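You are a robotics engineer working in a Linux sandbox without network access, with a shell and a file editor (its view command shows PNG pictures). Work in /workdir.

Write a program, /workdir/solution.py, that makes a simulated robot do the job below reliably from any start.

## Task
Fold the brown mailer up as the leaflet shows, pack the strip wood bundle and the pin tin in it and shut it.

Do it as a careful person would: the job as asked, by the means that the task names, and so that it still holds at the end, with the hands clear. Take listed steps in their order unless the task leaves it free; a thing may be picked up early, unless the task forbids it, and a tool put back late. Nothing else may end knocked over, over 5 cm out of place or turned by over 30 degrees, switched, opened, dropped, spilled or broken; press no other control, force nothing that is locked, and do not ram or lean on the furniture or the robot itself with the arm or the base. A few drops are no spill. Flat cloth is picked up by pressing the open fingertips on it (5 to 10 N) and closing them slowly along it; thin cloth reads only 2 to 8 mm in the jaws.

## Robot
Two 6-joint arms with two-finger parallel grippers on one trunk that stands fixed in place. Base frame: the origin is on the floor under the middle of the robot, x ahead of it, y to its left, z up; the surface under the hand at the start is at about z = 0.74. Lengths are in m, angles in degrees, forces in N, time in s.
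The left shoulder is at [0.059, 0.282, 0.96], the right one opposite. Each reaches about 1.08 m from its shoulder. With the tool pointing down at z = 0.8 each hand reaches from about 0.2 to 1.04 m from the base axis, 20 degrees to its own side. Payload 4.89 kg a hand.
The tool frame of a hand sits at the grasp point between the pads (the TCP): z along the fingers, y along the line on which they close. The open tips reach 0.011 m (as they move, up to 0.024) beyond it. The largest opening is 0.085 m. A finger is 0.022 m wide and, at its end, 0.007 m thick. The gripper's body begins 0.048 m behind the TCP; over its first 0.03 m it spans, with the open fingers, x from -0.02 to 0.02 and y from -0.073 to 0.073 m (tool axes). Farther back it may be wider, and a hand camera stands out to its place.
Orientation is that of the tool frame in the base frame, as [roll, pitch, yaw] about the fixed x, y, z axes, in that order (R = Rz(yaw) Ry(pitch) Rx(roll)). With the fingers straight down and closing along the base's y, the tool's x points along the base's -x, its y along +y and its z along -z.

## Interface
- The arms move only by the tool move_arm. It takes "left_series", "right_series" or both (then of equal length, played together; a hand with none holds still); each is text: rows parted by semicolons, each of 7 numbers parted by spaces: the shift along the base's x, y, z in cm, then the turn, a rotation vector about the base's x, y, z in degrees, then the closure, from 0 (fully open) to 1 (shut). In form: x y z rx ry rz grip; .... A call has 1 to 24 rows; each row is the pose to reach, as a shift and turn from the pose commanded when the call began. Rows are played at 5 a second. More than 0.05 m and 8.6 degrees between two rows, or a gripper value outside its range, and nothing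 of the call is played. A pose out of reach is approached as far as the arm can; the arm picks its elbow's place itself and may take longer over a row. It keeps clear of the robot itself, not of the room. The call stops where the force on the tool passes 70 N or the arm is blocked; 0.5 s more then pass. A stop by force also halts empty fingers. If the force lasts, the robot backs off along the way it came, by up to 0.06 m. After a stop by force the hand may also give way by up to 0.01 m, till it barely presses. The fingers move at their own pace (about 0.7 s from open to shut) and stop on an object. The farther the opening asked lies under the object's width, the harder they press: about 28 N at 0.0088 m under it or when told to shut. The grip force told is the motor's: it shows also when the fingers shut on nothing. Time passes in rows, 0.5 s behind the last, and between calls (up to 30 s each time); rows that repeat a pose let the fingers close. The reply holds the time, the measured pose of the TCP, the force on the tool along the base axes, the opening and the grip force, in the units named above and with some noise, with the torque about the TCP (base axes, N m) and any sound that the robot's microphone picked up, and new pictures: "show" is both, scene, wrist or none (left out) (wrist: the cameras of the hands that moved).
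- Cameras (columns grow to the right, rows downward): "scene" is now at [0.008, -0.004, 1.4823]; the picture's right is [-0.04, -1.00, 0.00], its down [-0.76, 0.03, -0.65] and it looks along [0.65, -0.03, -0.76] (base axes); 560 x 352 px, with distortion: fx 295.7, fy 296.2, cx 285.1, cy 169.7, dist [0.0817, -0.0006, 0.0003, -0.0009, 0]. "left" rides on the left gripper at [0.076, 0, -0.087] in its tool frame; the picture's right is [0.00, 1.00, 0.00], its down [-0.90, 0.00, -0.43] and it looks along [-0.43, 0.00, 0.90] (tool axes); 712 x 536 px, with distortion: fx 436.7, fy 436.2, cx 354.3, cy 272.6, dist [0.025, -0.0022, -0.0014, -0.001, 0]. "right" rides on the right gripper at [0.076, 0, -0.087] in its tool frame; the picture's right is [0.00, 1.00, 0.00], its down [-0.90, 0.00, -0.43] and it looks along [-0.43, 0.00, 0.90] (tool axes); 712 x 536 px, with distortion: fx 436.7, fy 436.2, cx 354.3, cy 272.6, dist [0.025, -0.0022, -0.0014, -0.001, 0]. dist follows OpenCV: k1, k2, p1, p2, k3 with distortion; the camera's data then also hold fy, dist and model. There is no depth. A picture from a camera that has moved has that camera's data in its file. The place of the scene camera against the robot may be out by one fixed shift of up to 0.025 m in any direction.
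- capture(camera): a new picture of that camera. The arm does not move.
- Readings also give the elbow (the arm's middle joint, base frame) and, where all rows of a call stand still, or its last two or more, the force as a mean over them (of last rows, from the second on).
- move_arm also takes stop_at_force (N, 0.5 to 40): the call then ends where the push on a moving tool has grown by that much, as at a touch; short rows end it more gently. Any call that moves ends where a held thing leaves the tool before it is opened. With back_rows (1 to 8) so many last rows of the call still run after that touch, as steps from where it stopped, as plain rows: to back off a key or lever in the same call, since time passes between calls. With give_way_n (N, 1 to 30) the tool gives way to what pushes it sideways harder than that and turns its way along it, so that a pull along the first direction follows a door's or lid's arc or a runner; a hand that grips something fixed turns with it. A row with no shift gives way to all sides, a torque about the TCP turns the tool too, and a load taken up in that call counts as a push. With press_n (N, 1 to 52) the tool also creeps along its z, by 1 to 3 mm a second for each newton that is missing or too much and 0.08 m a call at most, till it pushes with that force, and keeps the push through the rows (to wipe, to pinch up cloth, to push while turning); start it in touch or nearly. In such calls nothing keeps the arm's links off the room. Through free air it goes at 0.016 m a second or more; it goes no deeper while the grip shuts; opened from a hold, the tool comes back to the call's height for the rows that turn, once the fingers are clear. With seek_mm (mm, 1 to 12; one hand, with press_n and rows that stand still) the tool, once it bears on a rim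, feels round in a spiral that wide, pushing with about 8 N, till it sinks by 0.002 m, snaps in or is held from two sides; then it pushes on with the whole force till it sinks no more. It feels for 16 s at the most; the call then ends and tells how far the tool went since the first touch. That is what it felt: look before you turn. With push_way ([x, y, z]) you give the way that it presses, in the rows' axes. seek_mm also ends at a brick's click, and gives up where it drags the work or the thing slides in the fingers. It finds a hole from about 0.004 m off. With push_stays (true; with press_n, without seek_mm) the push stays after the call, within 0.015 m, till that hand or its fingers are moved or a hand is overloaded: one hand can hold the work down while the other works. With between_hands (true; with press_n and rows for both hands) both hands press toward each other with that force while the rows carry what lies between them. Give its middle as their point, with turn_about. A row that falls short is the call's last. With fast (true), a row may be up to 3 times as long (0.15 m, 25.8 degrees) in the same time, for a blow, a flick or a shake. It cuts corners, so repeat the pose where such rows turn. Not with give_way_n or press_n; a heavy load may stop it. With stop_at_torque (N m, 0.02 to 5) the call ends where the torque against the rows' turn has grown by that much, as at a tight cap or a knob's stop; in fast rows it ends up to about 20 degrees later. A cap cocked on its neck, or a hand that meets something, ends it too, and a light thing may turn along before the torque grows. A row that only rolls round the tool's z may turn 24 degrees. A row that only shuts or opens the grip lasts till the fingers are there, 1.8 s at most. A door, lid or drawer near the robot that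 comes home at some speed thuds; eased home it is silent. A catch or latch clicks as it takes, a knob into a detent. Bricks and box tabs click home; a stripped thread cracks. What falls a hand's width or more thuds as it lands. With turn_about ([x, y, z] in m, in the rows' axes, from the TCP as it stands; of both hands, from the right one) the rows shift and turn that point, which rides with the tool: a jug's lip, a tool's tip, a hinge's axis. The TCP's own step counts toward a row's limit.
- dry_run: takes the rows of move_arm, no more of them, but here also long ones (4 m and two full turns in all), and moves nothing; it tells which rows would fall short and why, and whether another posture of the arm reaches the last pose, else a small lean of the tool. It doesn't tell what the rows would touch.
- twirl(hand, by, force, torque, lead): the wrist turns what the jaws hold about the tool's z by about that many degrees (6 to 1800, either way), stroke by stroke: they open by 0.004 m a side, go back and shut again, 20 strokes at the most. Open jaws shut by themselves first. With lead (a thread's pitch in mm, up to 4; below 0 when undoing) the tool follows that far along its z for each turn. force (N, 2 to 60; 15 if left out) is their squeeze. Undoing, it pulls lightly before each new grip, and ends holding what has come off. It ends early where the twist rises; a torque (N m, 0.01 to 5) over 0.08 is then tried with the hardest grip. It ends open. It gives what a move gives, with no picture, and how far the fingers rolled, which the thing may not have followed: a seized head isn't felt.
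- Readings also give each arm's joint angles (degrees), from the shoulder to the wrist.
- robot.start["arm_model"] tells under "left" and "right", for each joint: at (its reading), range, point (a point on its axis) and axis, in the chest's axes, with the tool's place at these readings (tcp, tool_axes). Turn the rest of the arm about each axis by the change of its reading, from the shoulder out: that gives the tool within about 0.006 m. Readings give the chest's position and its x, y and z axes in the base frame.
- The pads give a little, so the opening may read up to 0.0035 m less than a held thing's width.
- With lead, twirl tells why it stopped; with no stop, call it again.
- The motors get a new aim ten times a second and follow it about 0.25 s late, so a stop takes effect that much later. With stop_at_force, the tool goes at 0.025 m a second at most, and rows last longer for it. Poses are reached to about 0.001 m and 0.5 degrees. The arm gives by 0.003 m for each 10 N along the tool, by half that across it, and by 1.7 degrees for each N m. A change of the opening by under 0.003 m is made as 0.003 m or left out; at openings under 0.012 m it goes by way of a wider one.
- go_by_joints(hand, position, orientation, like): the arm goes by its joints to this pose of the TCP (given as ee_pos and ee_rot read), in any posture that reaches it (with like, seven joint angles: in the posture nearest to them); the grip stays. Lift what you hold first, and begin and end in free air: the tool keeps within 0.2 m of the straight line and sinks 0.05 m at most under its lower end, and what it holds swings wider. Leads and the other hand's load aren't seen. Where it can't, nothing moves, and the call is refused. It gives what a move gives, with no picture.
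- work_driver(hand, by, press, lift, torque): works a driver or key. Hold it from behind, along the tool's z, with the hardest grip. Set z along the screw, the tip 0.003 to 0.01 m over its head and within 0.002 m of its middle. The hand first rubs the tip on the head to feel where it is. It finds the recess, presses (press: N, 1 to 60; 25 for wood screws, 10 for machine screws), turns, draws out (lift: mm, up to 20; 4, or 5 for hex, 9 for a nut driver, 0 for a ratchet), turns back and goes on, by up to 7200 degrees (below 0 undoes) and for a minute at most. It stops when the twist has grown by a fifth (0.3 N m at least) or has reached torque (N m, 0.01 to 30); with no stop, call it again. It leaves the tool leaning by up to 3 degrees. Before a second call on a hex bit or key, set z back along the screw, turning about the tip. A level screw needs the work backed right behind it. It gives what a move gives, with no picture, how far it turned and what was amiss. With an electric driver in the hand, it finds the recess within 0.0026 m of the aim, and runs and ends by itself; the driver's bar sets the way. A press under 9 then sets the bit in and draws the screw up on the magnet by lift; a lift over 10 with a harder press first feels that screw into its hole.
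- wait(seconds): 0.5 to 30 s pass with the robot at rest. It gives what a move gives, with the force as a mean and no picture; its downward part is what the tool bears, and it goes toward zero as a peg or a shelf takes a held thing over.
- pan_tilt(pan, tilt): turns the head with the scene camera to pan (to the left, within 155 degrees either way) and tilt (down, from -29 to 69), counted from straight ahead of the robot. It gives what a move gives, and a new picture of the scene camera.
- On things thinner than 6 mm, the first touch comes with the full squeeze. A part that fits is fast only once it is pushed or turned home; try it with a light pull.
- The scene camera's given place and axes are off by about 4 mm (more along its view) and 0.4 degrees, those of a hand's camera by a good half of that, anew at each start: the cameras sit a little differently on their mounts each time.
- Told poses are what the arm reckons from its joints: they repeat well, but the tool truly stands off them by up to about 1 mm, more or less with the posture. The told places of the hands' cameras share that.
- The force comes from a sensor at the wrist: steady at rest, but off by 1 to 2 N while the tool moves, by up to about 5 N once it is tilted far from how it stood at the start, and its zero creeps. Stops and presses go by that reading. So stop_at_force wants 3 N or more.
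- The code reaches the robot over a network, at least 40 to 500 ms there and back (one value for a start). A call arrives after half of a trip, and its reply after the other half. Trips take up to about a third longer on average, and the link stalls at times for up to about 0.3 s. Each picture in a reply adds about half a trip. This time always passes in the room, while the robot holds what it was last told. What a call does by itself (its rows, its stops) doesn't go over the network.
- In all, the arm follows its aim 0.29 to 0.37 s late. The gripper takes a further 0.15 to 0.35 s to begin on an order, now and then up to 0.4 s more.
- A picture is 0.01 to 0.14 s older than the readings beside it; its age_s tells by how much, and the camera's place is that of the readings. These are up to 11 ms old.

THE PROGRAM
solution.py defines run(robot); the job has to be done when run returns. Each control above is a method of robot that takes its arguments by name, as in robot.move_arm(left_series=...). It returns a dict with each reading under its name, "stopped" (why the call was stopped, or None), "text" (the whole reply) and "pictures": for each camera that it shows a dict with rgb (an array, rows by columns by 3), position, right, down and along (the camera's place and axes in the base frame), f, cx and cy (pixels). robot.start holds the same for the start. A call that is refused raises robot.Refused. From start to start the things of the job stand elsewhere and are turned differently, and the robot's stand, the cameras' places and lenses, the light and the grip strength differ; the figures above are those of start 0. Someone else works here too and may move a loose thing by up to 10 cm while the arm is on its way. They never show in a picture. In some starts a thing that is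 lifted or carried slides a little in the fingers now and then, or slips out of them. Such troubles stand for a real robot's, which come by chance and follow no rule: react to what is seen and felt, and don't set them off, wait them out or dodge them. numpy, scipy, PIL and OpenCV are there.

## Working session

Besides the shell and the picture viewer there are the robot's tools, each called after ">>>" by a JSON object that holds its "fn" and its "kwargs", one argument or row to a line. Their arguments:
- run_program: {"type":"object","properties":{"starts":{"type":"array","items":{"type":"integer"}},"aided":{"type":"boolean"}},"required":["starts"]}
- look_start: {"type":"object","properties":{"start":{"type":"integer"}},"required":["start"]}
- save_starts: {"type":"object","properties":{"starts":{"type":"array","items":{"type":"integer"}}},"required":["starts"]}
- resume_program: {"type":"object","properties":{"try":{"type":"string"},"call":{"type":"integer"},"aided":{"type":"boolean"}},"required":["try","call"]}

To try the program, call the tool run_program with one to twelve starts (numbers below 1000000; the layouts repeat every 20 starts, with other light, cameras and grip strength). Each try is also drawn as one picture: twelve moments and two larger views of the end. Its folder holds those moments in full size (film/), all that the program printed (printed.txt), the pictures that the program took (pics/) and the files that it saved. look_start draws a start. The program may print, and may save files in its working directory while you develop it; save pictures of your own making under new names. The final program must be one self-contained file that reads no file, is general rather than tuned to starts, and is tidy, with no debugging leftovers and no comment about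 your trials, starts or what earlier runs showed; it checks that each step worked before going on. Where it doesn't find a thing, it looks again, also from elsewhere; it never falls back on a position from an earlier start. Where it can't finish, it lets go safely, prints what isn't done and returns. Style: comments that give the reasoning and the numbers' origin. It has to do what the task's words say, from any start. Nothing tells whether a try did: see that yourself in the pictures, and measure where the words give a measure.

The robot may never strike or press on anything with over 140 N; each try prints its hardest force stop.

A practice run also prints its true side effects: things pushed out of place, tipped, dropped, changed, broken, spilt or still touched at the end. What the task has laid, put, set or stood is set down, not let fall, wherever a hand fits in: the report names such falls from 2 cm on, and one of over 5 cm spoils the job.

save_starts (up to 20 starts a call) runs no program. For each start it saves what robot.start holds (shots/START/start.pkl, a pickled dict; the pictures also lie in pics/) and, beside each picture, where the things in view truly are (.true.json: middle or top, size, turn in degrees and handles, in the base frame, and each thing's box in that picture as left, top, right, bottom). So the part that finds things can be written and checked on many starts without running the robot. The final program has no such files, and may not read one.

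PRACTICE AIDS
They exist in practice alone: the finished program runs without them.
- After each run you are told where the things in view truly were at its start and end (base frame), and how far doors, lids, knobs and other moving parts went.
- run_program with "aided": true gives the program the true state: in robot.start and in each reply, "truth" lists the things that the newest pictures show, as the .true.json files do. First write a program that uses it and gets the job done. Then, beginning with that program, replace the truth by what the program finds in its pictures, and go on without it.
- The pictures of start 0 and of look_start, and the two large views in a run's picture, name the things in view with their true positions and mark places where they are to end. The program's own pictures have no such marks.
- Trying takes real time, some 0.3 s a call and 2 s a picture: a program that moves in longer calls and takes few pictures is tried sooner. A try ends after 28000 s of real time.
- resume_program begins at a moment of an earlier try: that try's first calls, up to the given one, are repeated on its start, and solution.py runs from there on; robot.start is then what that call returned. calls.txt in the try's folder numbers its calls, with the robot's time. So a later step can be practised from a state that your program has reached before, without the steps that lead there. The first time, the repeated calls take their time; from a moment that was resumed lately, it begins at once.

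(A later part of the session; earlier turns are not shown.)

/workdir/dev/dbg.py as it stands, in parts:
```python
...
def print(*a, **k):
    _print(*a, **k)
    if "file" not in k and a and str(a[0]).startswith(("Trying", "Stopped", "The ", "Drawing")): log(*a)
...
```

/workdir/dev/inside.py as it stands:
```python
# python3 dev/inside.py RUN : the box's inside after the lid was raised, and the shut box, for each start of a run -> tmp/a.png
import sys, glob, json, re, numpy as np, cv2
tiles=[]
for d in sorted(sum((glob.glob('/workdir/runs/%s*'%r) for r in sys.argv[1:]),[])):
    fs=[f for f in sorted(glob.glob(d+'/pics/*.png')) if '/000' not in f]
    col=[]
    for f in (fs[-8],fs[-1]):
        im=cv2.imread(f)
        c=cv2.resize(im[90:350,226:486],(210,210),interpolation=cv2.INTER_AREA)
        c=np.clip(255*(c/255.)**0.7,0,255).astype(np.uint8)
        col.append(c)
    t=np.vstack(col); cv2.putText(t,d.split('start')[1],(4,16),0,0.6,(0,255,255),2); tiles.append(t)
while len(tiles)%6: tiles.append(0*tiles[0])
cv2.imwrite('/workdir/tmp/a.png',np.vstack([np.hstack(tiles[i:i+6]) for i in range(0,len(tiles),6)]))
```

View /workdir/tmp/a.png

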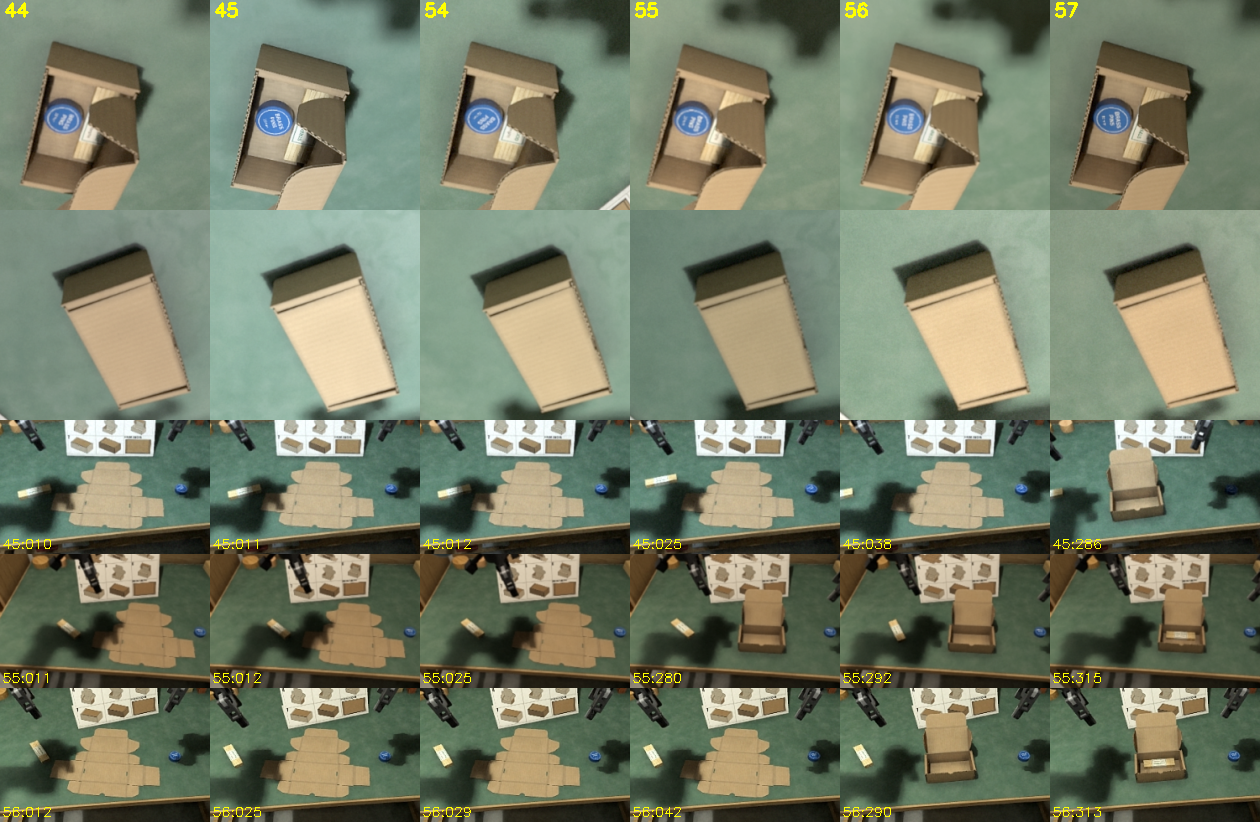

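>>> {"fn": "run_program", "kwargs": {
  "starts": [47,48,49,50,52,53,58,59]
}}

```text
start 47: the program ran to its end; ended at 735 s after 329 calls; force stops 0; side effects: none; picture: runs/065_start47/film.png
truly, at the start (base frame, m): brown mailer middle [0.534, -0.075, 0.741], turned -94.0 degrees; strip wood bundle middle [0.604, 0.282, 0.749], turned -147.0 degrees; brown mailer inside top [0.538, -0.075, 0.743], turned -94.0 degrees; pin tin middle [0.572, -0.339, 0.749], turned -70.0 degrees; brown mailer right inner wall middle [0.521, -0.267, 0.741], turned to -0.0 degrees (shut 90.0, open 0.0); brown mailer right wall top middle [0.523, -0.235, 0.741], turned to -0.0 degrees (shut 90.0, open 0.0); brown mailer left inner wall middle [0.547, 0.118, 0.741], turned to -0.0 degrees (shut 90.0, open 0.0); brown mailer left wall top middle [0.544, 0.085, 0.741], turned to -0.0 degrees (shut 90.0, open 0.0); brown mailer left outer wall middle [0.542, 0.052, 0.741], turned to -0.0 degrees (shut 90.0, open 0.0); brown mailer right outer wall middle [0.525, -0.201, 0.741], turned to -0.0 degrees (shut 90.0, open 0.0); brown mailer left back ear middle [0.622, 0.035, 0.741], turned to 0.0 degrees (shut 90.0, open 0.0); brown mailer left front ear middle [0.461, 0.046, 0.741], turned to -0.0 degrees (shut 90.0, open 0.0); brown mailer right back ear middle [0.606, -0.195, 0.741], turned to 0.0 degrees (shut 90.0, open 0.0); brown mailer right front ear middle [0.445, -0.184, 0.741], turned to -0.0 degrees (shut 90.0, open 0.0); brown mailer left lid wing middle [0.703, 0.021, 0.741], turned to 0.0 degrees (shut 90.0, open 0.0); brown mailer right lid wing middle [0.688, -0.192, 0.741], turned to 0.0 degrees (shut 90.0, open 0.0)
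truly, at the end (base frame, m): brown mailer left wall top middle [0.547, 0.058, 0.802], turned to 94.1 degrees (shut 90.0, open 0.0); brown mailer right wall top middle [0.549, -0.127, 0.802], turned to 93.6 degrees (shut 90.0, open 0.0); brown mailer left lid wing middle [0.548, 0.051, 0.778], turned to 89.0 degrees (shut 90.0, open 0.0); brown mailer right lid wing middle [0.551, -0.119, 0.778], turned to 89.0 degrees (shut 90.0, open 0.0); brown mailer left outer wall middle [0.547, 0.062, 0.772], turned to 89.6 degrees (shut 90.0, open 0.0); brown mailer right outer wall middle [0.55, -0.13, 0.772], turned to 89.6 degrees (shut 90.0, open 0.0); brown mailer left inner wall middle [0.547, 0.055, 0.772], turned to 85.2 degrees (shut 90.0, open 0.0); brown mailer right inner wall middle [0.549, -0.123, 0.772], turned to 85.8 degrees (shut 90.0, open 0.0); brown mailer lid middle [0.549, -0.034, 0.8], turned to 91.5 degrees (shut 90.0, open 0.0); brown mailer front wall middle [0.496, -0.035, 0.772], turned to 89.3 degrees (shut 90.0, open 0.0); brown mailer tuck flap middle [0.499, -0.035, 0.771], turned to 88.1 degrees (shut 90.0, open 0.0); brown mailer back wall middle [0.599, -0.034, 0.772], turned to 91.1 degrees (shut 90.0, open 0.0)
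truly, parts that move: brown mailer right inner wall turns from 90 (shut) to 0 (open) degrees: -0 at the start, -0 to 110.5 on the way, 85.8 at the end; brown mailer right wall top turns from 90 (shut) to 0 (open) degrees: -0 at the start, -0 to 99.1 on the way, 93.6 at the end; brown mailer left inner wall turns from 90 (shut) to 0 (open) degrees: -0 at the start, -0 to 114.6 on the way, 85.2 at the end; brown mailer left wall top turns from 90 (shut) to 0 (open) degrees: -0 at the start, -0 to 94.2 on the way, 94.1 at the end; brown mailer left outer wall turns from 90 (shut) to 0 (open) degrees: -0 at the start, -0 to 90.4 on the way, 89.6 at the end; brown mailer right outer wall turns from 90 (shut) to 0 (open) degrees: -0 at the start, -0 to 90.4 on the way, 89.6 at the end; brown mailer left back ear turns from 90 (shut) to 0 (open) degrees: 0 at the start, -78.9 to 164.9 on the way, 89.5 at the end; brown mailer left front ear turns from 90 (shut) to 0 (open) degrees: -0 at the start, -76.9 to 159.3 on the way, 89.5 at the end
The mailer is folded, packed and shut.

start 48: the program ran to its end; ended at 725 s after 342 calls; force stops 0; side effects: none; picture: runs/065_start48/film.png
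truly, at the start (base frame, m): brown mailer middle [0.645, -0.105, 0.741], turned -117.0 degrees; strip wood bundle middle [0.701, 0.225, 0.749], turned 10.0 degrees; brown mailer inside top [0.648, -0.106, 0.743], turned -117.0 degrees; pin tin middle [0.649, -0.343, 0.749], turned -117.0 degrees; brown mailer left front ear middle [0.624, 0.034, 0.741], turned to -0.0 degrees (shut 90.0, open 0.0); brown mailer left inner wall middle [0.732, 0.068, 0.741], turned to -0.0 degrees (shut 90.0, open 0.0); brown mailer left wall top middle [0.717, 0.039, 0.741], turned to -0.0 degrees (shut 90.0, open 0.0); brown mailer left outer wall middle [0.702, 0.008, 0.741], turned to -0.0 degrees (shut 90.0, open 0.0); brown mailer front wall middle [0.572, -0.068, 0.741], turned to 0.0 degrees (shut 90.0, open 0.0); brown mailer right inner wall middle [0.558, -0.277, 0.741], turned to -0.0 degrees (shut 90.0, open 0.0); brown mailer right wall top middle [0.573, -0.248, 0.741], turned to -0.0 degrees (shut 90.0, open 0.0); brown mailer left back ear middle [0.768, -0.038, 0.741], turned to 0.0 degrees (shut 90.0, open 0.0); brown mailer right back ear middle [0.665, -0.243, 0.741], turned to 0.0 degrees (shut 90.0, open 0.0); brown mailer right outer wall middle [0.588, -0.218, 0.741], turned to -0.0 degrees (shut 90.0, open 0.0); brown mailer right lid wing middle [0.742, -0.273, 0.741], turned to 0.0 degrees (shut 90.0, open 0.0); brown mailer right front ear middle [0.521, -0.171, 0.741], turned to -0.0 degrees (shut 90.0, open 0.0)
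truly, at the end (base frame, m): brown mailer left wall top middle [0.593, 0.096, 0.802], turned to 93.4 degrees (shut 90.0, open 0.0); brown mailer right wall top middle [0.599, -0.09, 0.802], turned to 93.4 degrees (shut 90.0, open 0.0); brown mailer left lid wing middle [0.595, 0.088, 0.778], turned to 89.0 degrees (shut 90.0, open 0.0); brown mailer right lid wing middle [0.6, -0.082, 0.778], turned to 89.0 degrees (shut 90.0, open 0.0); brown mailer left outer wall middle [0.593, 0.099, 0.772], turned to 89.6 degrees (shut 90.0, open 0.0); brown mailer right outer wall middle [0.599, -0.093, 0.772], turned to 89.6 degrees (shut 90.0, open 0.0); brown mailer left inner wall middle [0.593, 0.092, 0.772], turned to 85.9 degrees (shut 90.0, open 0.0); brown mailer right inner wall middle [0.599, -0.086, 0.772], turned to 85.9 degrees (shut 90.0, open 0.0); brown mailer lid middle [0.597, 0.003, 0.8], turned to 91.5 degrees (shut 90.0, open 0.0); brown mailer front wall middle [0.544, 0.001, 0.772], turned to 89.3 degrees (shut 90.0, open 0.0); brown mailer tuck flap middle [0.547, 0.001, 0.771], turned to 88.1 degrees (shut 90.0, open 0.0); brown mailer back wall middle [0.647, 0.004, 0.772], turned to 91.1 degrees (shut 90.0, open 0.0)
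truly, parts that move: brown mailer left front ear turns from 90 (shut) to 0 (open) degrees: -0 at the start, -76.2 to 157.9 on the way, 89.4 at the end; brown mailer left inner wall turns from 90 (shut) to 0 (open) degrees: -0 at the start, -0 to 110.4 on the way, 85.9 at the end; brown mailer left wall top turns from 90 (shut) to 0 (open) degrees: -0 at the start, -0 to 98.7 on the way, 93.4 at the end; brown mailer left outer wall turns from 90 (shut) to 0 (open) degrees: -0 at the start, -0 to 90.4 on the way, 89.6 at the end; brown mailer front wall turns from 90 (shut) to 0 (open) degrees: 0 at the start, 0 to 161.6 on the way, 89.3 at the end; brown mailer right inner wall turns from 90 (shut) to 0 (open) degrees: -0 at the start, -0 to 110.1 on the way, 85.9 at the end; brown mailer right wall top turns from 90 (shut) to 0 (open) degrees: -0 at the start, -0 to 99.2 on the way, 93.4 at the end; brown mailer left back ear turns from 90 (shut) to 0 (open) degrees: 0 at the start, -77.1 to 165.6 on the way, 89.5 at the end
Trying to set the strip wood bundle aside: stopped in row 6 (left hand): the held thing left the tool; the commanded pose is now the measured one
The mailer is folded, packed and shut.

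start 49: the program ran to its end; ended at 738 s after 345 calls; force stops 0; side effects: none; picture: runs/065_start49/film.png
truly, at the start (base frame, m): brown mailer middle [0.499, -0.092, 0.741], turned -131.0 degrees; strip wood bundle middle [0.564, 0.256, 0.749], turned -60.0 degrees; brown mailer inside top [0.502, -0.095, 0.743], turned -131.0 degrees; pin tin middle [0.518, -0.335, 0.749], turned -81.0 degrees; brown mailer right lid wing middle [0.55, -0.28, 0.741], turned to 0.0 degrees (shut 90.0, open 0.0); brown mailer right back ear middle [0.483, -0.232, 0.741], turned to 0.0 degrees (shut 90.0, open 0.0); brown mailer lid middle [0.62, -0.2, 0.741], turned to -0.0 degrees (shut 90.0, open 0.0); brown mailer tuck flap middle [0.678, -0.251, 0.741], turned to -0.0 degrees (shut 90.0, open 0.0); brown mailer back wall middle [0.56, -0.147, 0.741], turned to -0.0 degrees (shut 90.0, open 0.0); brown mailer left inner wall middle [0.626, 0.053, 0.741], turned to -0.0 degrees (shut 90.0, open 0.0); leaflet middle [0.89, 0.035, 0.873], turned -84.0 degrees; brown mailer right outer wall middle [0.415, -0.187, 0.741], turned to -0.0 degrees (shut 90.0, open 0.0); brown mailer right wall top middle [0.393, -0.213, 0.741], turned to -0.0 degrees (shut 90.0, open 0.0); brown mailer left wall top middle [0.605, 0.028, 0.741], turned to -0.0 degrees (shut 90.0, open 0.0); brown mailer right inner wall middle [0.371, -0.237, 0.741], turned to -0.0 degrees (shut 90.0, open 0.0); brown mailer left outer wall middle [0.582, 0.002, 0.741], turned to -0.0 degrees (shut 90.0, open 0.0)
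truly, at the end (base frame, m): brown mailer left wall top middle [0.491, 0.034, 0.802], turned to 94.2 degrees (shut 90.0, open 0.0); brown mailer right wall top middle [0.503, -0.151, 0.802], turned to 93.7 degrees (shut 90.0, open 0.0); brown mailer left lid wing middle [0.493, 0.027, 0.778], turned to 89.0 degrees (shut 90.0, open 0.0); brown mailer right lid wing middle [0.503, -0.143, 0.778], turned to 89.0 degrees (shut 90.0, open 0.0); brown mailer left outer wall middle [0.491, 0.038, 0.772], turned to 89.6 degrees (shut 90.0, open 0.0); brown mailer right outer wall middle [0.503, -0.154, 0.772], turned to 89.6 degrees (shut 90.0, open 0.0); brown mailer left inner wall middle [0.491, 0.031, 0.772], turned to 85.1 degrees (shut 90.0, open 0.0); brown mailer right inner wall middle [0.502, -0.147, 0.772], turned to 85.6 degrees (shut 90.0, open 0.0); brown mailer lid middle [0.497, -0.058, 0.8], turned to 91.5 degrees (shut 90.0, open 0.0); brown mailer front wall middle [0.445, -0.061, 0.772], turned to 89.3 degrees (shut 90.0, open 0.0); brown mailer tuck flap middle [0.448, -0.061, 0.771], turned to 88.1 degrees (shut 90.0, open 0.0); brown mailer back wall middle [0.548, -0.055, 0.772], turned to 91.1 degrees (shut 90.0, open 0.0)
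truly, parts that move: brown mailer right lid wing turns from 90 (shut) to 0 (open) degrees: 0 at the start, -2.8 to 158.8 on the way, 89 at the end; brown mailer right back ear turns from 90 (shut) to 0 (open) degrees: 0 at the start, -78.7 to 158.3 on the way, 89.5 at the end; brown mailer lid turns from 90 (shut) to 0 (open) degrees: -0 at the start, -78.6 to 91.5 on the way, 91.5 at the end; brown mailer tuck flap turns from 90 (shut) to 0 (open) degrees: -0 at the start, -0 to 122.7 on the way, 88.1 at the end; brown mailer back wall turns from 90 (shut) to 0 (open) degrees: -0 at the start, -0 to 161.5 on the way, 91.1 at the end; brown mailer left inner wall turns from 90 (shut) to 0 (open) degrees: -0 at the start, -0 to 110.6 on the way, 85.1 at the end; brown mailer right outer wall turns from 90 (shut) to 0 (open) degrees: -0 at the start, -0 to 90.4 on the way, 89.6 at the end; brown mailer right wall top turns from 90 (shut) to 0 (open) degrees: -0 at the start, -0 to 99 on the way, 93.7 at the end
The mailer is folded, packed and shut.

start 50: the program ran to its end; ended at 667 s after 329 calls; force stops 0; side effects: none; picture: runs/065_start50/film.png
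truly, at the start (base frame, m): brown mailer middle [0.698, 0.056, 0.741], turned -131.0 degrees; strip wood bundle middle [0.669, 0.276, 0.749], turned -63.0 degrees; brown mailer inside top [0.701, 0.053, 0.743], turned -131.0 degrees; pin tin middle [0.712, -0.343, 0.749], turned -103.0 degrees; brown mailer right inner wall middle [0.571, -0.09, 0.741], turned to -0.0 degrees (shut 90.0, open 0.0); brown mailer right wall top middle [0.593, -0.065, 0.741], turned to -0.0 degrees (shut 90.0, open 0.0); brown mailer right outer wall middle [0.615, -0.04, 0.741], turned to -0.0 degrees (shut 90.0, open 0.0); brown mailer right back ear middle [0.684, -0.084, 0.741], turned to 0.0 degrees (shut 90.0, open 0.0); brown mailer left front ear middle [0.712, 0.196, 0.741], turned to -0.0 degrees (shut 90.0, open 0.0); brown mailer front wall middle [0.636, 0.109, 0.741], turned to 0.0 degrees (shut 90.0, open 0.0); brown mailer right front ear middle [0.562, 0.022, 0.741], turned to -0.0 degrees (shut 90.0, open 0.0); brown mailer right lid wing middle [0.751, -0.131, 0.741], turned to 0.0 degrees (shut 90.0, open 0.0); brown mailer left outer wall middle [0.781, 0.152, 0.741], turned to -0.0 degrees (shut 90.0, open 0.0); brown mailer left wall top middle [0.803, 0.177, 0.741], turned to -0.0 degrees (shut 90.0, open 0.0); brown mailer back wall middle [0.76, 0.002, 0.741], turned to -0.0 degrees (shut 90.0, open 0.0); brown mailer left inner wall middle [0.825, 0.202, 0.741], turned to -0.0 degrees (shut 90.0, open 0.0)
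truly, at the end (base frame, m): brown mailer left wall top middle [0.625, 0.112, 0.803], turned to 89.4 degrees (shut 90.0, open 0.0); brown mailer right wall top middle [0.631, -0.073, 0.802], turned to 94.0 degrees (shut 90.0, open 0.0); brown mailer left lid wing middle [0.626, 0.104, 0.778], turned to 89.0 degrees (shut 90.0, open 0.0); brown mailer left outer wall middle [0.625, 0.116, 0.772], turned to 89.5 degrees (shut 90.0, open 0.0); brown mailer right lid wing middle [0.632, -0.065, 0.778], turned to 89.0 degrees (shut 90.0, open 0.0); brown mailer left inner wall middle [0.625, 0.108, 0.773], turned to 90.0 degrees (shut 90.0, open 0.0); brown mailer right outer wall middle [0.631, -0.076, 0.772], turned to 89.6 degrees (shut 90.0, open 0.0); brown mailer right inner wall middle [0.631, -0.069, 0.772], turned to 85.3 degrees (shut 90.0, open 0.0); brown mailer lid middle [0.628, 0.02, 0.8], turned to 91.5 degrees (shut 90.0, open 0.0); brown mailer front wall middle [0.576, 0.018, 0.772], turned to 89.3 degrees (shut 90.0, open 0.0); brown mailer tuck flap middle [0.579, 0.018, 0.771], turned to 88.1 degrees (shut 90.0, open 0.0); brown mailer back wall middle [0.679, 0.021, 0.772], turned to 91.1 degrees (shut 90.0, open 0.0)
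truly, parts that move: brown mailer right inner wall turns from 90 (shut) to 0 (open) degrees: -0 at the start, -0 to 110.1 on the way, 85.3 at the end; brown mailer right wall top turns from 90 (shut) to 0 (open) degrees: -0 at the start, -0 to 98.6 on the way, 94 at the end; brown mailer right outer wall turns from 90 (shut) to 0 (open) degrees: -0 at the start, -0 to 90.4 on the way, 89.6 at the end; brown mailer right back ear turns from 90 (shut) to 0 (open) degrees: 0 at the start, -77.9 to 159.3 on the way, 89.5 at the end; brown mailer left front ear turns from 90 (shut) to 0 (open) degrees: -0 at the start, -76.3 to 158.8 on the way, 89.4 at the end; brown mailer front wall turns from 90 (shut) to 0 (open) degrees: 0 at the start, 0 to 161.7 on the way, 89.3 at the end; brown mailer right front ear turns from 90 (shut) to 0 (open) degrees: -0 at the start, -78.9 to 161.8 on the way, 89.5 at the end; brown mailer right lid wing turns from 90 (shut) to 0 (open) degrees: 0 at the start, 0 to 161.9 on the way, 89 at the end
The mailer is folded, packed and shut.

start 52: the program ran to its end; ended at 685 s after 352 calls; force stops 0; side effects: none; picture: runs/065_start52/film.png
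truly, at the start (base frame, m): brown mailer middle [0.428, -0.107, 0.741], turned -125.0 degrees; strip wood bundle middle [0.513, 0.22, 0.749], turned 19.0 degrees; brown mailer inside top [0.432, -0.109, 0.743], turned -125.0 degrees; pin tin middle [0.482, -0.365, 0.749], turned -122.0 degrees; brown mailer right lid wing middle [0.501, -0.288, 0.741], turned to 0.0 degrees (shut 90.0, open 0.0); brown mailer lid middle [0.562, -0.2, 0.741], turned to -0.0 degrees (shut 90.0, open 0.0); brown mailer tuck flap middle [0.625, -0.244, 0.741], turned to -0.0 degrees (shut 90.0, open 0.0); brown mailer right back ear middle [0.429, -0.248, 0.741], turned to 0.0 degrees (shut 90.0, open 0.0); brown mailer back wall middle [0.496, -0.154, 0.741], turned to -0.0 degrees (shut 90.0, open 0.0); brown mailer left inner wall middle [0.539, 0.051, 0.741], turned to -0.0 degrees (shut 90.0, open 0.0); brown mailer left wall top middle [0.52, 0.024, 0.741], turned to -0.0 degrees (shut 90.0, open 0.0); brown mailer right outer wall middle [0.356, -0.211, 0.741], turned to -0.0 degrees (shut 90.0, open 0.0); brown mailer right wall top middle [0.337, -0.239, 0.741], turned to -0.0 degrees (shut 90.0, open 0.0); brown mailer right inner wall middle [0.318, -0.266, 0.741], turned to -0.0 degrees (shut 90.0, open 0.0); brown mailer left lid wing middle [0.623, -0.112, 0.741], turned to 0.0 degrees (shut 90.0, open 0.0); brown mailer left outer wall middle [0.501, -0.003, 0.741], turned to -0.0 degrees (shut 90.0, open 0.0)
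truly, at the end (base frame, m): brown mailer left wall top middle [0.493, 0.035, 0.802], turned to 94.5 degrees (shut 90.0, open 0.0); brown mailer right wall top middle [0.505, -0.15, 0.802], turned to 93.9 degrees (shut 90.0, open 0.0); brown mailer left lid wing middle [0.495, 0.027, 0.778], turned to 89.0 degrees (shut 90.0, open 0.0); brown mailer left outer wall middle [0.492, 0.038, 0.772], turned to 89.6 degrees (shut 90.0, open 0.0); brown mailer right lid wing middle [0.506, -0.142, 0.778], turned to 89.0 degrees (shut 90.0, open 0.0); brown mailer right outer wall middle [0.505, -0.154, 0.772], turned to 89.6 degrees (shut 90.0, open 0.0); brown mailer left inner wall middle [0.493, 0.031, 0.772], turned to 84.8 degrees (shut 90.0, open 0.0); brown mailer right inner wall middle [0.505, -0.146, 0.772], turned to 85.4 degrees (shut 90.0, open 0.0); brown mailer lid middle [0.499, -0.058, 0.8], turned to 91.5 degrees (shut 90.0, open 0.0); brown mailer front wall middle [0.447, -0.061, 0.772], turned to 89.3 degrees (shut 90.0, open 0.0); brown mailer tuck flap middle [0.45, -0.061, 0.771], turned to 88.1 degrees (shut 90.0, open 0.0); brown mailer back wall middle [0.55, -0.054, 0.772], turned to 91.1 degrees (shut 90.0, open 0.0)
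truly, parts that move: brown mailer right lid wing turns from 90 (shut) to 0 (open) degrees: 0 at the start, -2.5 to 159.5 on the way, 89 at the end; brown mailer lid turns from 90 (shut) to 0 (open) degrees: -0 at the start, -79.3 to 91.5 on the way, 91.5 at the end; brown mailer tuck flap turns from 90 (shut) to 0 (open) degrees: -0 at the start, -0 to 123 on the way, 88.1 at the end; brown mailer right back ear turns from 90 (shut) to 0 (open) degrees: 0 at the start, -78.9 to 160.8 on the way, 89.5 at the end; brown mailer back wall turns from 90 (shut) to 0 (open) degrees: -0 at the start, -0 to 161.6 on the way, 91.1 at the end; brown mailer left inner wall turns from 90 (shut) to 0 (open) degrees: -0 at the start, -0 to 110.2 on the way, 84.8 at the end; brown mailer left wall top turns from 90 (shut) to 0 (open) degrees: -0 at the start, -0 to 99 on the way, 94.5 at the end; brown mailer right outer wall turns from 90 (shut) to 0 (open) degrees: -0 at the start, -0 to 90.4 on the way, 89.6 at the end
The mailer is folded, packed and shut.

start 53: the program ran to its end; ended at 763 s after 349 calls; force stops 0; side effects: none; picture: runs/065_start53/film.png
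truly, at the start (base frame, m): brown mailer middle [0.592, -0.023, 0.741], turned -120.0 degrees; strip wood bundle middle [0.542, 0.222, 0.749], turned 132.0 degrees; brown mailer inside top [0.595, -0.025, 0.743], turned -120.0 degrees; pin tin middle [0.613, -0.415, 0.749], turned -112.0 degrees; brown mailer right lid wing middle [0.68, -0.197, 0.741], turned to 0.0 degrees (shut 90.0, open 0.0); brown mailer right back ear middle [0.604, -0.163, 0.741], turned to 0.0 degrees (shut 90.0, open 0.0); brown mailer left front ear middle [0.579, 0.117, 0.741], turned to -0.0 degrees (shut 90.0, open 0.0); brown mailer left inner wall middle [0.688, 0.145, 0.741], turned to -0.0 degrees (shut 90.0, open 0.0); brown mailer left wall top middle [0.672, 0.116, 0.741], turned to -0.0 degrees (shut 90.0, open 0.0); brown mailer tuck flap middle [0.799, -0.142, 0.741], turned to -0.0 degrees (shut 90.0, open 0.0); brown mailer left outer wall middle [0.655, 0.087, 0.741], turned to -0.0 degrees (shut 90.0, open 0.0); brown mailer lid middle [0.733, -0.104, 0.741], turned to -0.0 degrees (shut 90.0, open 0.0); brown mailer right inner wall middle [0.496, -0.191, 0.741], turned to -0.0 degrees (shut 90.0, open 0.0); brown mailer right wall top middle [0.512, -0.162, 0.741], turned to -0.0 degrees (shut 90.0, open 0.0); brown mailer back wall middle [0.663, -0.064, 0.741], turned to -0.0 degrees (shut 90.0, open 0.0); brown mailer right outer wall middle [0.529, -0.133, 0.741], turned to -0.0 degrees (shut 90.0, open 0.0)
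truly, at the end (base frame, m): brown mailer left wall top middle [0.541, 0.064, 0.802], turned to 94.3 degrees (shut 90.0, open 0.0); brown mailer right wall top middle [0.544, -0.121, 0.802], turned to 94.2 degrees (shut 90.0, open 0.0); brown mailer left lid wing middle [0.543, 0.057, 0.778], turned to 89.0 degrees (shut 90.0, open 0.0); brown mailer right lid wing middle [0.545, -0.113, 0.778], turned to 89.0 degrees (shut 90.0, open 0.0); brown mailer left outer wall middle [0.541, 0.068, 0.772], turned to 89.6 degrees (shut 90.0, open 0.0); brown mailer right outer wall middle [0.544, -0.124, 0.772], turned to 89.6 degrees (shut 90.0, open 0.0); brown mailer left inner wall middle [0.541, 0.061, 0.772], turned to 85.0 degrees (shut 90.0, open 0.0); brown mailer right inner wall middle [0.544, -0.117, 0.772], turned to 85.2 degrees (shut 90.0, open 0.0); brown mailer lid middle [0.543, -0.028, 0.8], turned to 91.5 degrees (shut 90.0, open 0.0); brown mailer front wall middle [0.491, -0.029, 0.772], turned to 89.3 degrees (shut 90.0, open 0.0); brown mailer tuck flap middle [0.494, -0.029, 0.771], turned to 88.1 degrees (shut 90.0, open 0.0); brown mailer back wall middle [0.594, -0.028, 0.772], turned to 91.1 degrees (shut 90.0, open 0.0)
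truly, parts that move: brown mailer right lid wing turns from 90 (shut) to 0 (open) degrees: 0 at the start, -3.3 to 165.3 on the way, 89 at the end; brown mailer right back ear turns from 90 (shut) to 0 (open) degrees: 0 at the start, -77.7 to 159.5 on the way, 89.5 at the end; brown mailer left front ear turns from 90 (shut) to 0 (open) degrees: -0 at the start, -77.2 to 158.6 on the way, 89.5 at the end; brown mailer left inner wall turns from 90 (shut) to 0 (open) degrees: -0 at the start, -0 to 110.4 on the way, 85 at the end; brown mailer left wall top turns from 90 (shut) to 0 (open) degrees: -0 at the start, -0 to 98.6 on the way, 94.3 at the end; brown mailer tuck flap turns from 90 (shut) to 0 (open) degrees: -0 at the start, -0 to 122.5 on the way, 88.1 at the end; brown mailer left outer wall turns from 90 (shut) to 0 (open) degrees: -0 at the start, -0 to 90.4 on the way, 89.6 at the end; brown mailer lid turns from 90 (shut) to 0 (open) degrees: -0 at the start, -78.1 to 91.5 on the way, 91.5 at the end
The mailer is folded, packed and shut.

start 58: the program ran to its end; ended at 679 s after 330 calls; force stops 0; side effects: none; picture: runs/065_start58/film.png
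truly, at the start (base frame, m): brown mailer middle [0.58, -0.063, 0.741], turned -55.0 degrees; strip wood bundle middle [0.602, 0.251, 0.749], turned 82.0 degrees; brown mailer inside top [0.584, -0.06, 0.743], turned -55.0 degrees; pin tin middle [0.677, -0.351, 0.749], turned -96.0 degrees; brown mailer left lid wing middle [0.652, 0.118, 0.741], turned to 0.0 degrees (shut 90.0, open 0.0); brown mailer left back ear middle [0.58, 0.078, 0.741], turned to 0.0 degrees (shut 90.0, open 0.0); brown mailer right front ear middle [0.581, -0.203, 0.741], turned to -0.0 degrees (shut 90.0, open 0.0); brown mailer right inner wall middle [0.692, -0.221, 0.741], turned to -0.0 degrees (shut 90.0, open 0.0); brown mailer right wall top middle [0.673, -0.194, 0.741], turned to -0.0 degrees (shut 90.0, open 0.0); brown mailer left inner wall middle [0.469, 0.095, 0.741], turned to -0.0 degrees (shut 90.0, open 0.0); brown mailer left wall top middle [0.488, 0.068, 0.741], turned to -0.0 degrees (shut 90.0, open 0.0); brown mailer right outer wall middle [0.653, -0.166, 0.741], turned to -0.0 degrees (shut 90.0, open 0.0); brown mailer left outer wall middle [0.507, 0.041, 0.741], turned to -0.0 degrees (shut 90.0, open 0.0); brown mailer lid middle [0.713, 0.031, 0.741], turned to -0.0 degrees (shut 90.0, open 0.0); brown mailer tuck flap middle [0.776, 0.075, 0.741], turned to -0.0 degrees (shut 90.0, open 0.0); brown mailer back wall middle [0.647, -0.015, 0.741], turned to -0.0 degrees (shut 90.0, open 0.0)
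truly, at the end (base frame, m): brown mailer left wall top middle [0.594, 0.096, 0.803], turned to 90.2 degrees (shut 90.0, open 0.0); brown mailer right wall top middle [0.601, -0.089, 0.802], turned to 93.7 degrees (shut 90.0, open 0.0); brown mailer left lid wing middle [0.595, 0.089, 0.778], turned to 89.0 degrees (shut 90.0, open 0.0); brown mailer right lid wing middle [0.602, -0.081, 0.778], turned to 89.0 degrees (shut 90.0, open 0.0); brown mailer left outer wall middle [0.593, 0.1, 0.772], turned to 89.5 degrees (shut 90.0, open 0.0); brown mailer right outer wall middle [0.601, -0.092, 0.772], turned to 89.6 degrees (shut 90.0, open 0.0); brown mailer left inner wall middle [0.594, 0.093, 0.773], turned to 89.1 degrees (shut 90.0, open 0.0); brown mailer right inner wall middle [0.601, -0.085, 0.772], turned to 85.6 degrees (shut 90.0, open 0.0); brown mailer lid middle [0.598, 0.004, 0.8], turned to 91.4 degrees (shut 90.0, open 0.0); brown mailer front wall middle [0.545, 0.002, 0.772], turned to 89.2 degrees (shut 90.0, open 0.0); brown mailer tuck flap middle [0.548, 0.002, 0.771], turned to 88.1 degrees (shut 90.0, open 0.0); brown mailer back wall middle [0.648, 0.006, 0.772], turned to 91.1 degrees (shut 90.0, open 0.0)
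truly, parts that move: brown mailer left lid wing turns from 90 (shut) to 0 (open) degrees: 0 at the start, 0 to 159.5 on the way, 89 at the end; brown mailer left back ear turns from 90 (shut) to 0 (open) degrees: 0 at the start, -77.9 to 166.4 on the way, 89.5 at the end; brown mailer right front ear turns from 90 (shut) to 0 (open) degrees: -0 at the start, -76.7 to 162.8 on the way, 89.5 at the end; brown mailer right inner wall turns from 90 (shut) to 0 (open) degrees: -0 at the start, -0 to 109.5 on the way, 85.6 at the end; brown mailer right wall top turns from 90 (shut) to 0 (open) degrees: -0 at the start, -0 to 99.1 on the way, 93.7 at the end; brown mailer left inner wall turns from 90 (shut) to 0 (open) degrees: -0 at the start, -0 to 109.5 on the way, 89.1 at the end; brown mailer left wall top turns from 90 (shut) to 0 (open) degrees: -0 at the start, -0 to 98.9 on the way, 90.2 at the end; brown mailer right outer wall turns from 90 (shut) to 0 (open) degrees: -0 at the start, -0 to 90.4 on the way, 89.6 at the end
The mailer is folded, packed and shut.

start 59: the program ran to its end; ended at 699 s after 332 calls; force stops 0; side effects: none; picture: runs/065_start59/film.png
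truly, at the start (base frame, m): brown mailer middle [0.527, -0.079, 0.741], turned -65.0 degrees; strip wood bundle middle [0.632, 0.282, 0.749], turned -148.0 degrees; brown mailer inside top [0.531, -0.078, 0.743], turned -65.0 degrees; pin tin middle [0.624, -0.351, 0.749], turned -85.0 degrees; brown mailer left lid wing middle [0.631, 0.085, 0.741], turned to 0.0 degrees (shut 90.0, open 0.0); brown mailer left back ear middle [0.553, 0.059, 0.741], turned to 0.0 degrees (shut 90.0, open 0.0); brown mailer left inner wall middle [0.447, 0.097, 0.741], turned to -0.0 degrees (shut 90.0, open 0.0); brown mailer left wall top middle [0.461, 0.067, 0.741], turned to -0.0 degrees (shut 90.0, open 0.0); brown mailer left outer wall middle [0.475, 0.036, 0.741], turned to -0.0 degrees (shut 90.0, open 0.0); brown mailer lid middle [0.675, -0.012, 0.741], turned to -0.0 degrees (shut 90.0, open 0.0); brown mailer tuck flap middle [0.745, 0.02, 0.741], turned to -0.0 degrees (shut 90.0, open 0.0); brown mailer back wall middle [0.602, -0.045, 0.741], turned to -0.0 degrees (shut 90.0, open 0.0); brown mailer right front ear middle [0.502, -0.217, 0.741], turned to -0.0 degrees (shut 90.0, open 0.0); brown mailer right inner wall middle [0.607, -0.255, 0.741], turned to -0.0 degrees (shut 90.0, open 0.0); brown mailer left front ear middle [0.406, -0.008, 0.741], turned to -0.0 degrees (shut 90.0, open 0.0); brown mailer right wall top middle [0.594, -0.225, 0.741], turned to -0.0 degrees (shut 90.0, open 0.0)
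truly, at the end (base frame, m): brown mailer left wall top middle [0.543, 0.065, 0.802], turned to 93.5 degrees (shut 90.0, open 0.0); brown mailer right wall top middle [0.55, -0.12, 0.802], turned to 93.6 degrees (shut 90.0, open 0.0); brown mailer left lid wing middle [0.544, 0.057, 0.778], turned to 89.0 degrees (shut 90.0, open 0.0); brown mailer right lid wing middle [0.551, -0.112, 0.778], turned to 89.0 degrees (shut 90.0, open 0.0); brown mailer left outer wall middle [0.542, 0.068, 0.772], turned to 89.6 degrees (shut 90.0, open 0.0); brown mailer right outer wall middle [0.55, -0.123, 0.772], turned to 89.6 degrees (shut 90.0, open 0.0); brown mailer left inner wall middle [0.543, 0.061, 0.772], turned to 85.8 degrees (shut 90.0, open 0.0); brown mailer right inner wall middle [0.55, -0.116, 0.772], turned to 85.7 degrees (shut 90.0, open 0.0); brown mailer lid middle [0.547, -0.028, 0.8], turned to 91.5 degrees (shut 90.0, open 0.0); brown mailer front wall middle [0.494, -0.03, 0.772], turned to 89.3 degrees (shut 90.0, open 0.0); brown mailer tuck flap middle [0.497, -0.03, 0.771], turned to 88.1 degrees (shut 90.0, open 0.0); brown mailer back wall middle [0.597, -0.025, 0.772], turned to 91.1 degrees (shut 90.0, open 0.0)
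truly, parts that move: brown mailer left lid wing turns from 90 (shut) to 0 (open) degrees: 0 at the start, 0 to 159.5 on the way, 89 at the end; brown mailer left back ear turns from 90 (shut) to 0 (open) degrees: 0 at the start, -78.9 to 165 on the way, 89.5 at the end; brown mailer left inner wall turns from 90 (shut) to 0 (open) degrees: -0 at the start, -0 to 110.7 on the way, 85.8 at the end; brown mailer left wall top turns from 90 (shut) to 0 (open) degrees: -0 at the start, -0 to 94.8 on the way, 93.5 at the end; brown mailer left outer wall turns from 90 (shut) to 0 (open) degrees: -0 at the start, -0 to 90.4 on the way, 89.6 at the end; brown mailer lid turns from 90 (shut) to 0 (open) degrees: -0 at the start, -78.6 to 91.5 on the way, 91.5 at the end; brown mailer tuck flap turns from 90 (shut) to 0 (open) degrees: -0 at the start, -0 to 122.6 on the way, 88.1 at the end; brown mailer back wall turns from 90 (shut) to 0 (open) degrees: -0 at the start, -0 to 161.5 on the way, 91.1 at the end
The mailer is folded, packed and shut.
```

```bash
cd /workdir && cp solution.py tmp/solution_final_v1.py; python3 dev/inside.py 065; grep -c . runs/06[345]*/printed.txt | tr '\n' ' ' | sed 's/runs\///g; s/\/printed.txt//g'
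```

```text
063_start40:1 063_start41:2 063_start42:1 063_start43:1 063_start46:1 063_start51:1 064_start44:1 064_start45:2 064_start54:1 064_start55:2 064_start56:1 064_start57:1 065_start47:1 065_start48:2 065_start49:1 065_start50:1 065_start52:1 065_start53:1 065_start58:1 065_start59:1 
```

View /workdir/tmp/a.png

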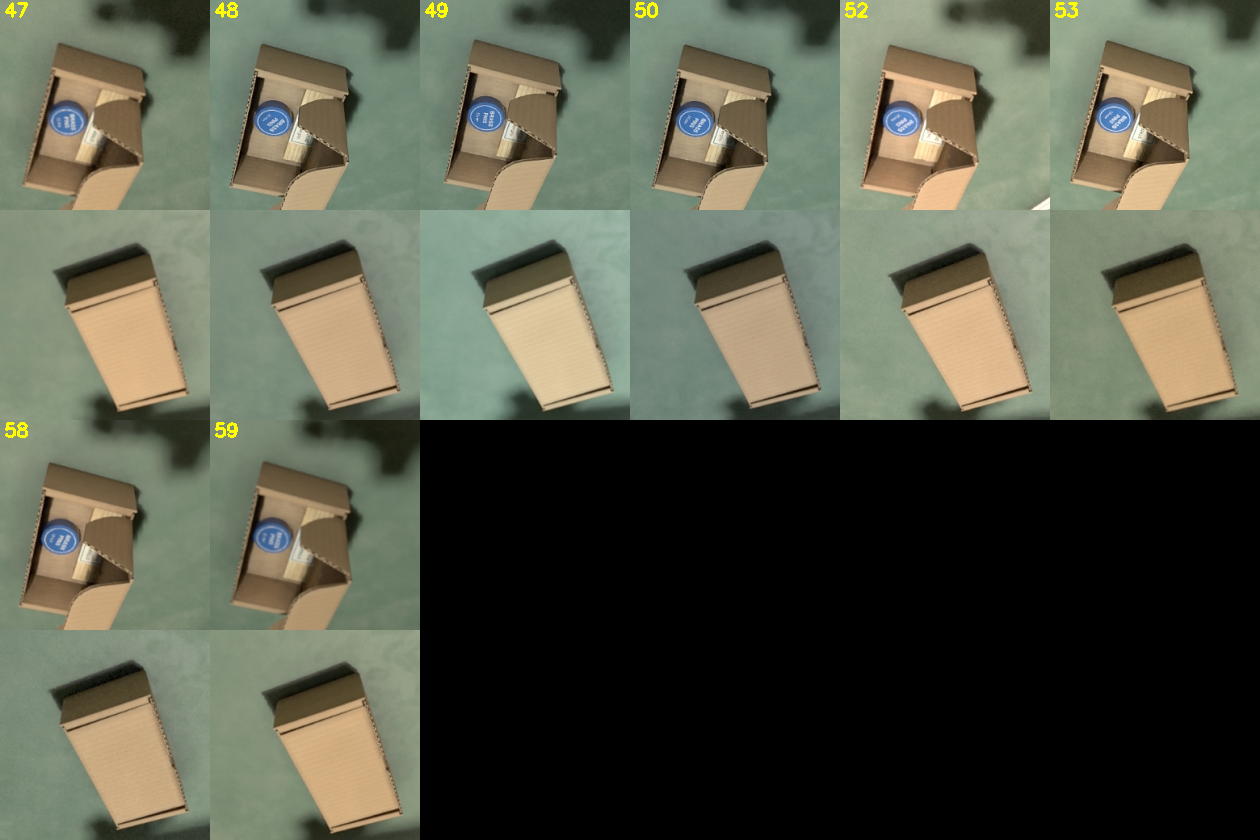

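```bash
cd /workdir && for d in runs/06[345]*; do cmp -s $d/solution.py solution.py || echo "differs: $d"; done; md5sum solution.py; grep -nE "open\(|truth|pickle|json|DEV|dbg|log\(\"|TODO|trial|start [0-9]|run 0|sleep" solution.py; grep -nE "^(import|from) " solution.py; grep -n "print(" solution.py; python3 - <<'EOF'
import ast,re
s=open('/workdir/solution.py').read(); t=ast.parse(s)
names=[n.name for n in ast.walk(t) if isinstance(n,(ast.FunctionDef,ast.ClassDef))]+[x.id for n in t.body if isinstance(n,ast.Assign) for g in n.targets for x in ast.walk(g) if isinstance(x,ast.Name)]
print("unused:",[n for n in set(names) if len(re.findall(r'\b%s\b'%n,s))<2 and n!='run'])
EOF
```

```text
e983b2e01388a42db34fb6c956374a39  solution.py
6:from those angles, and a step that didn't take is done again.
10:import math
11:import re
13:import cv2
14:import numpy as np
15:from scipy.spatial.transform import Rotation as Rot
1314:                    print("Drawing the %s hand back: %s" % (h, why))
1326:                print("Trying to %s: %s" % (what, why))
1343:        print("The mailer is folded, packed and shut.")
1347:        print("Stopped: %s. Not done: %s." % (why, ", ".join(step[0] for step in steps)))
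unused: []
```

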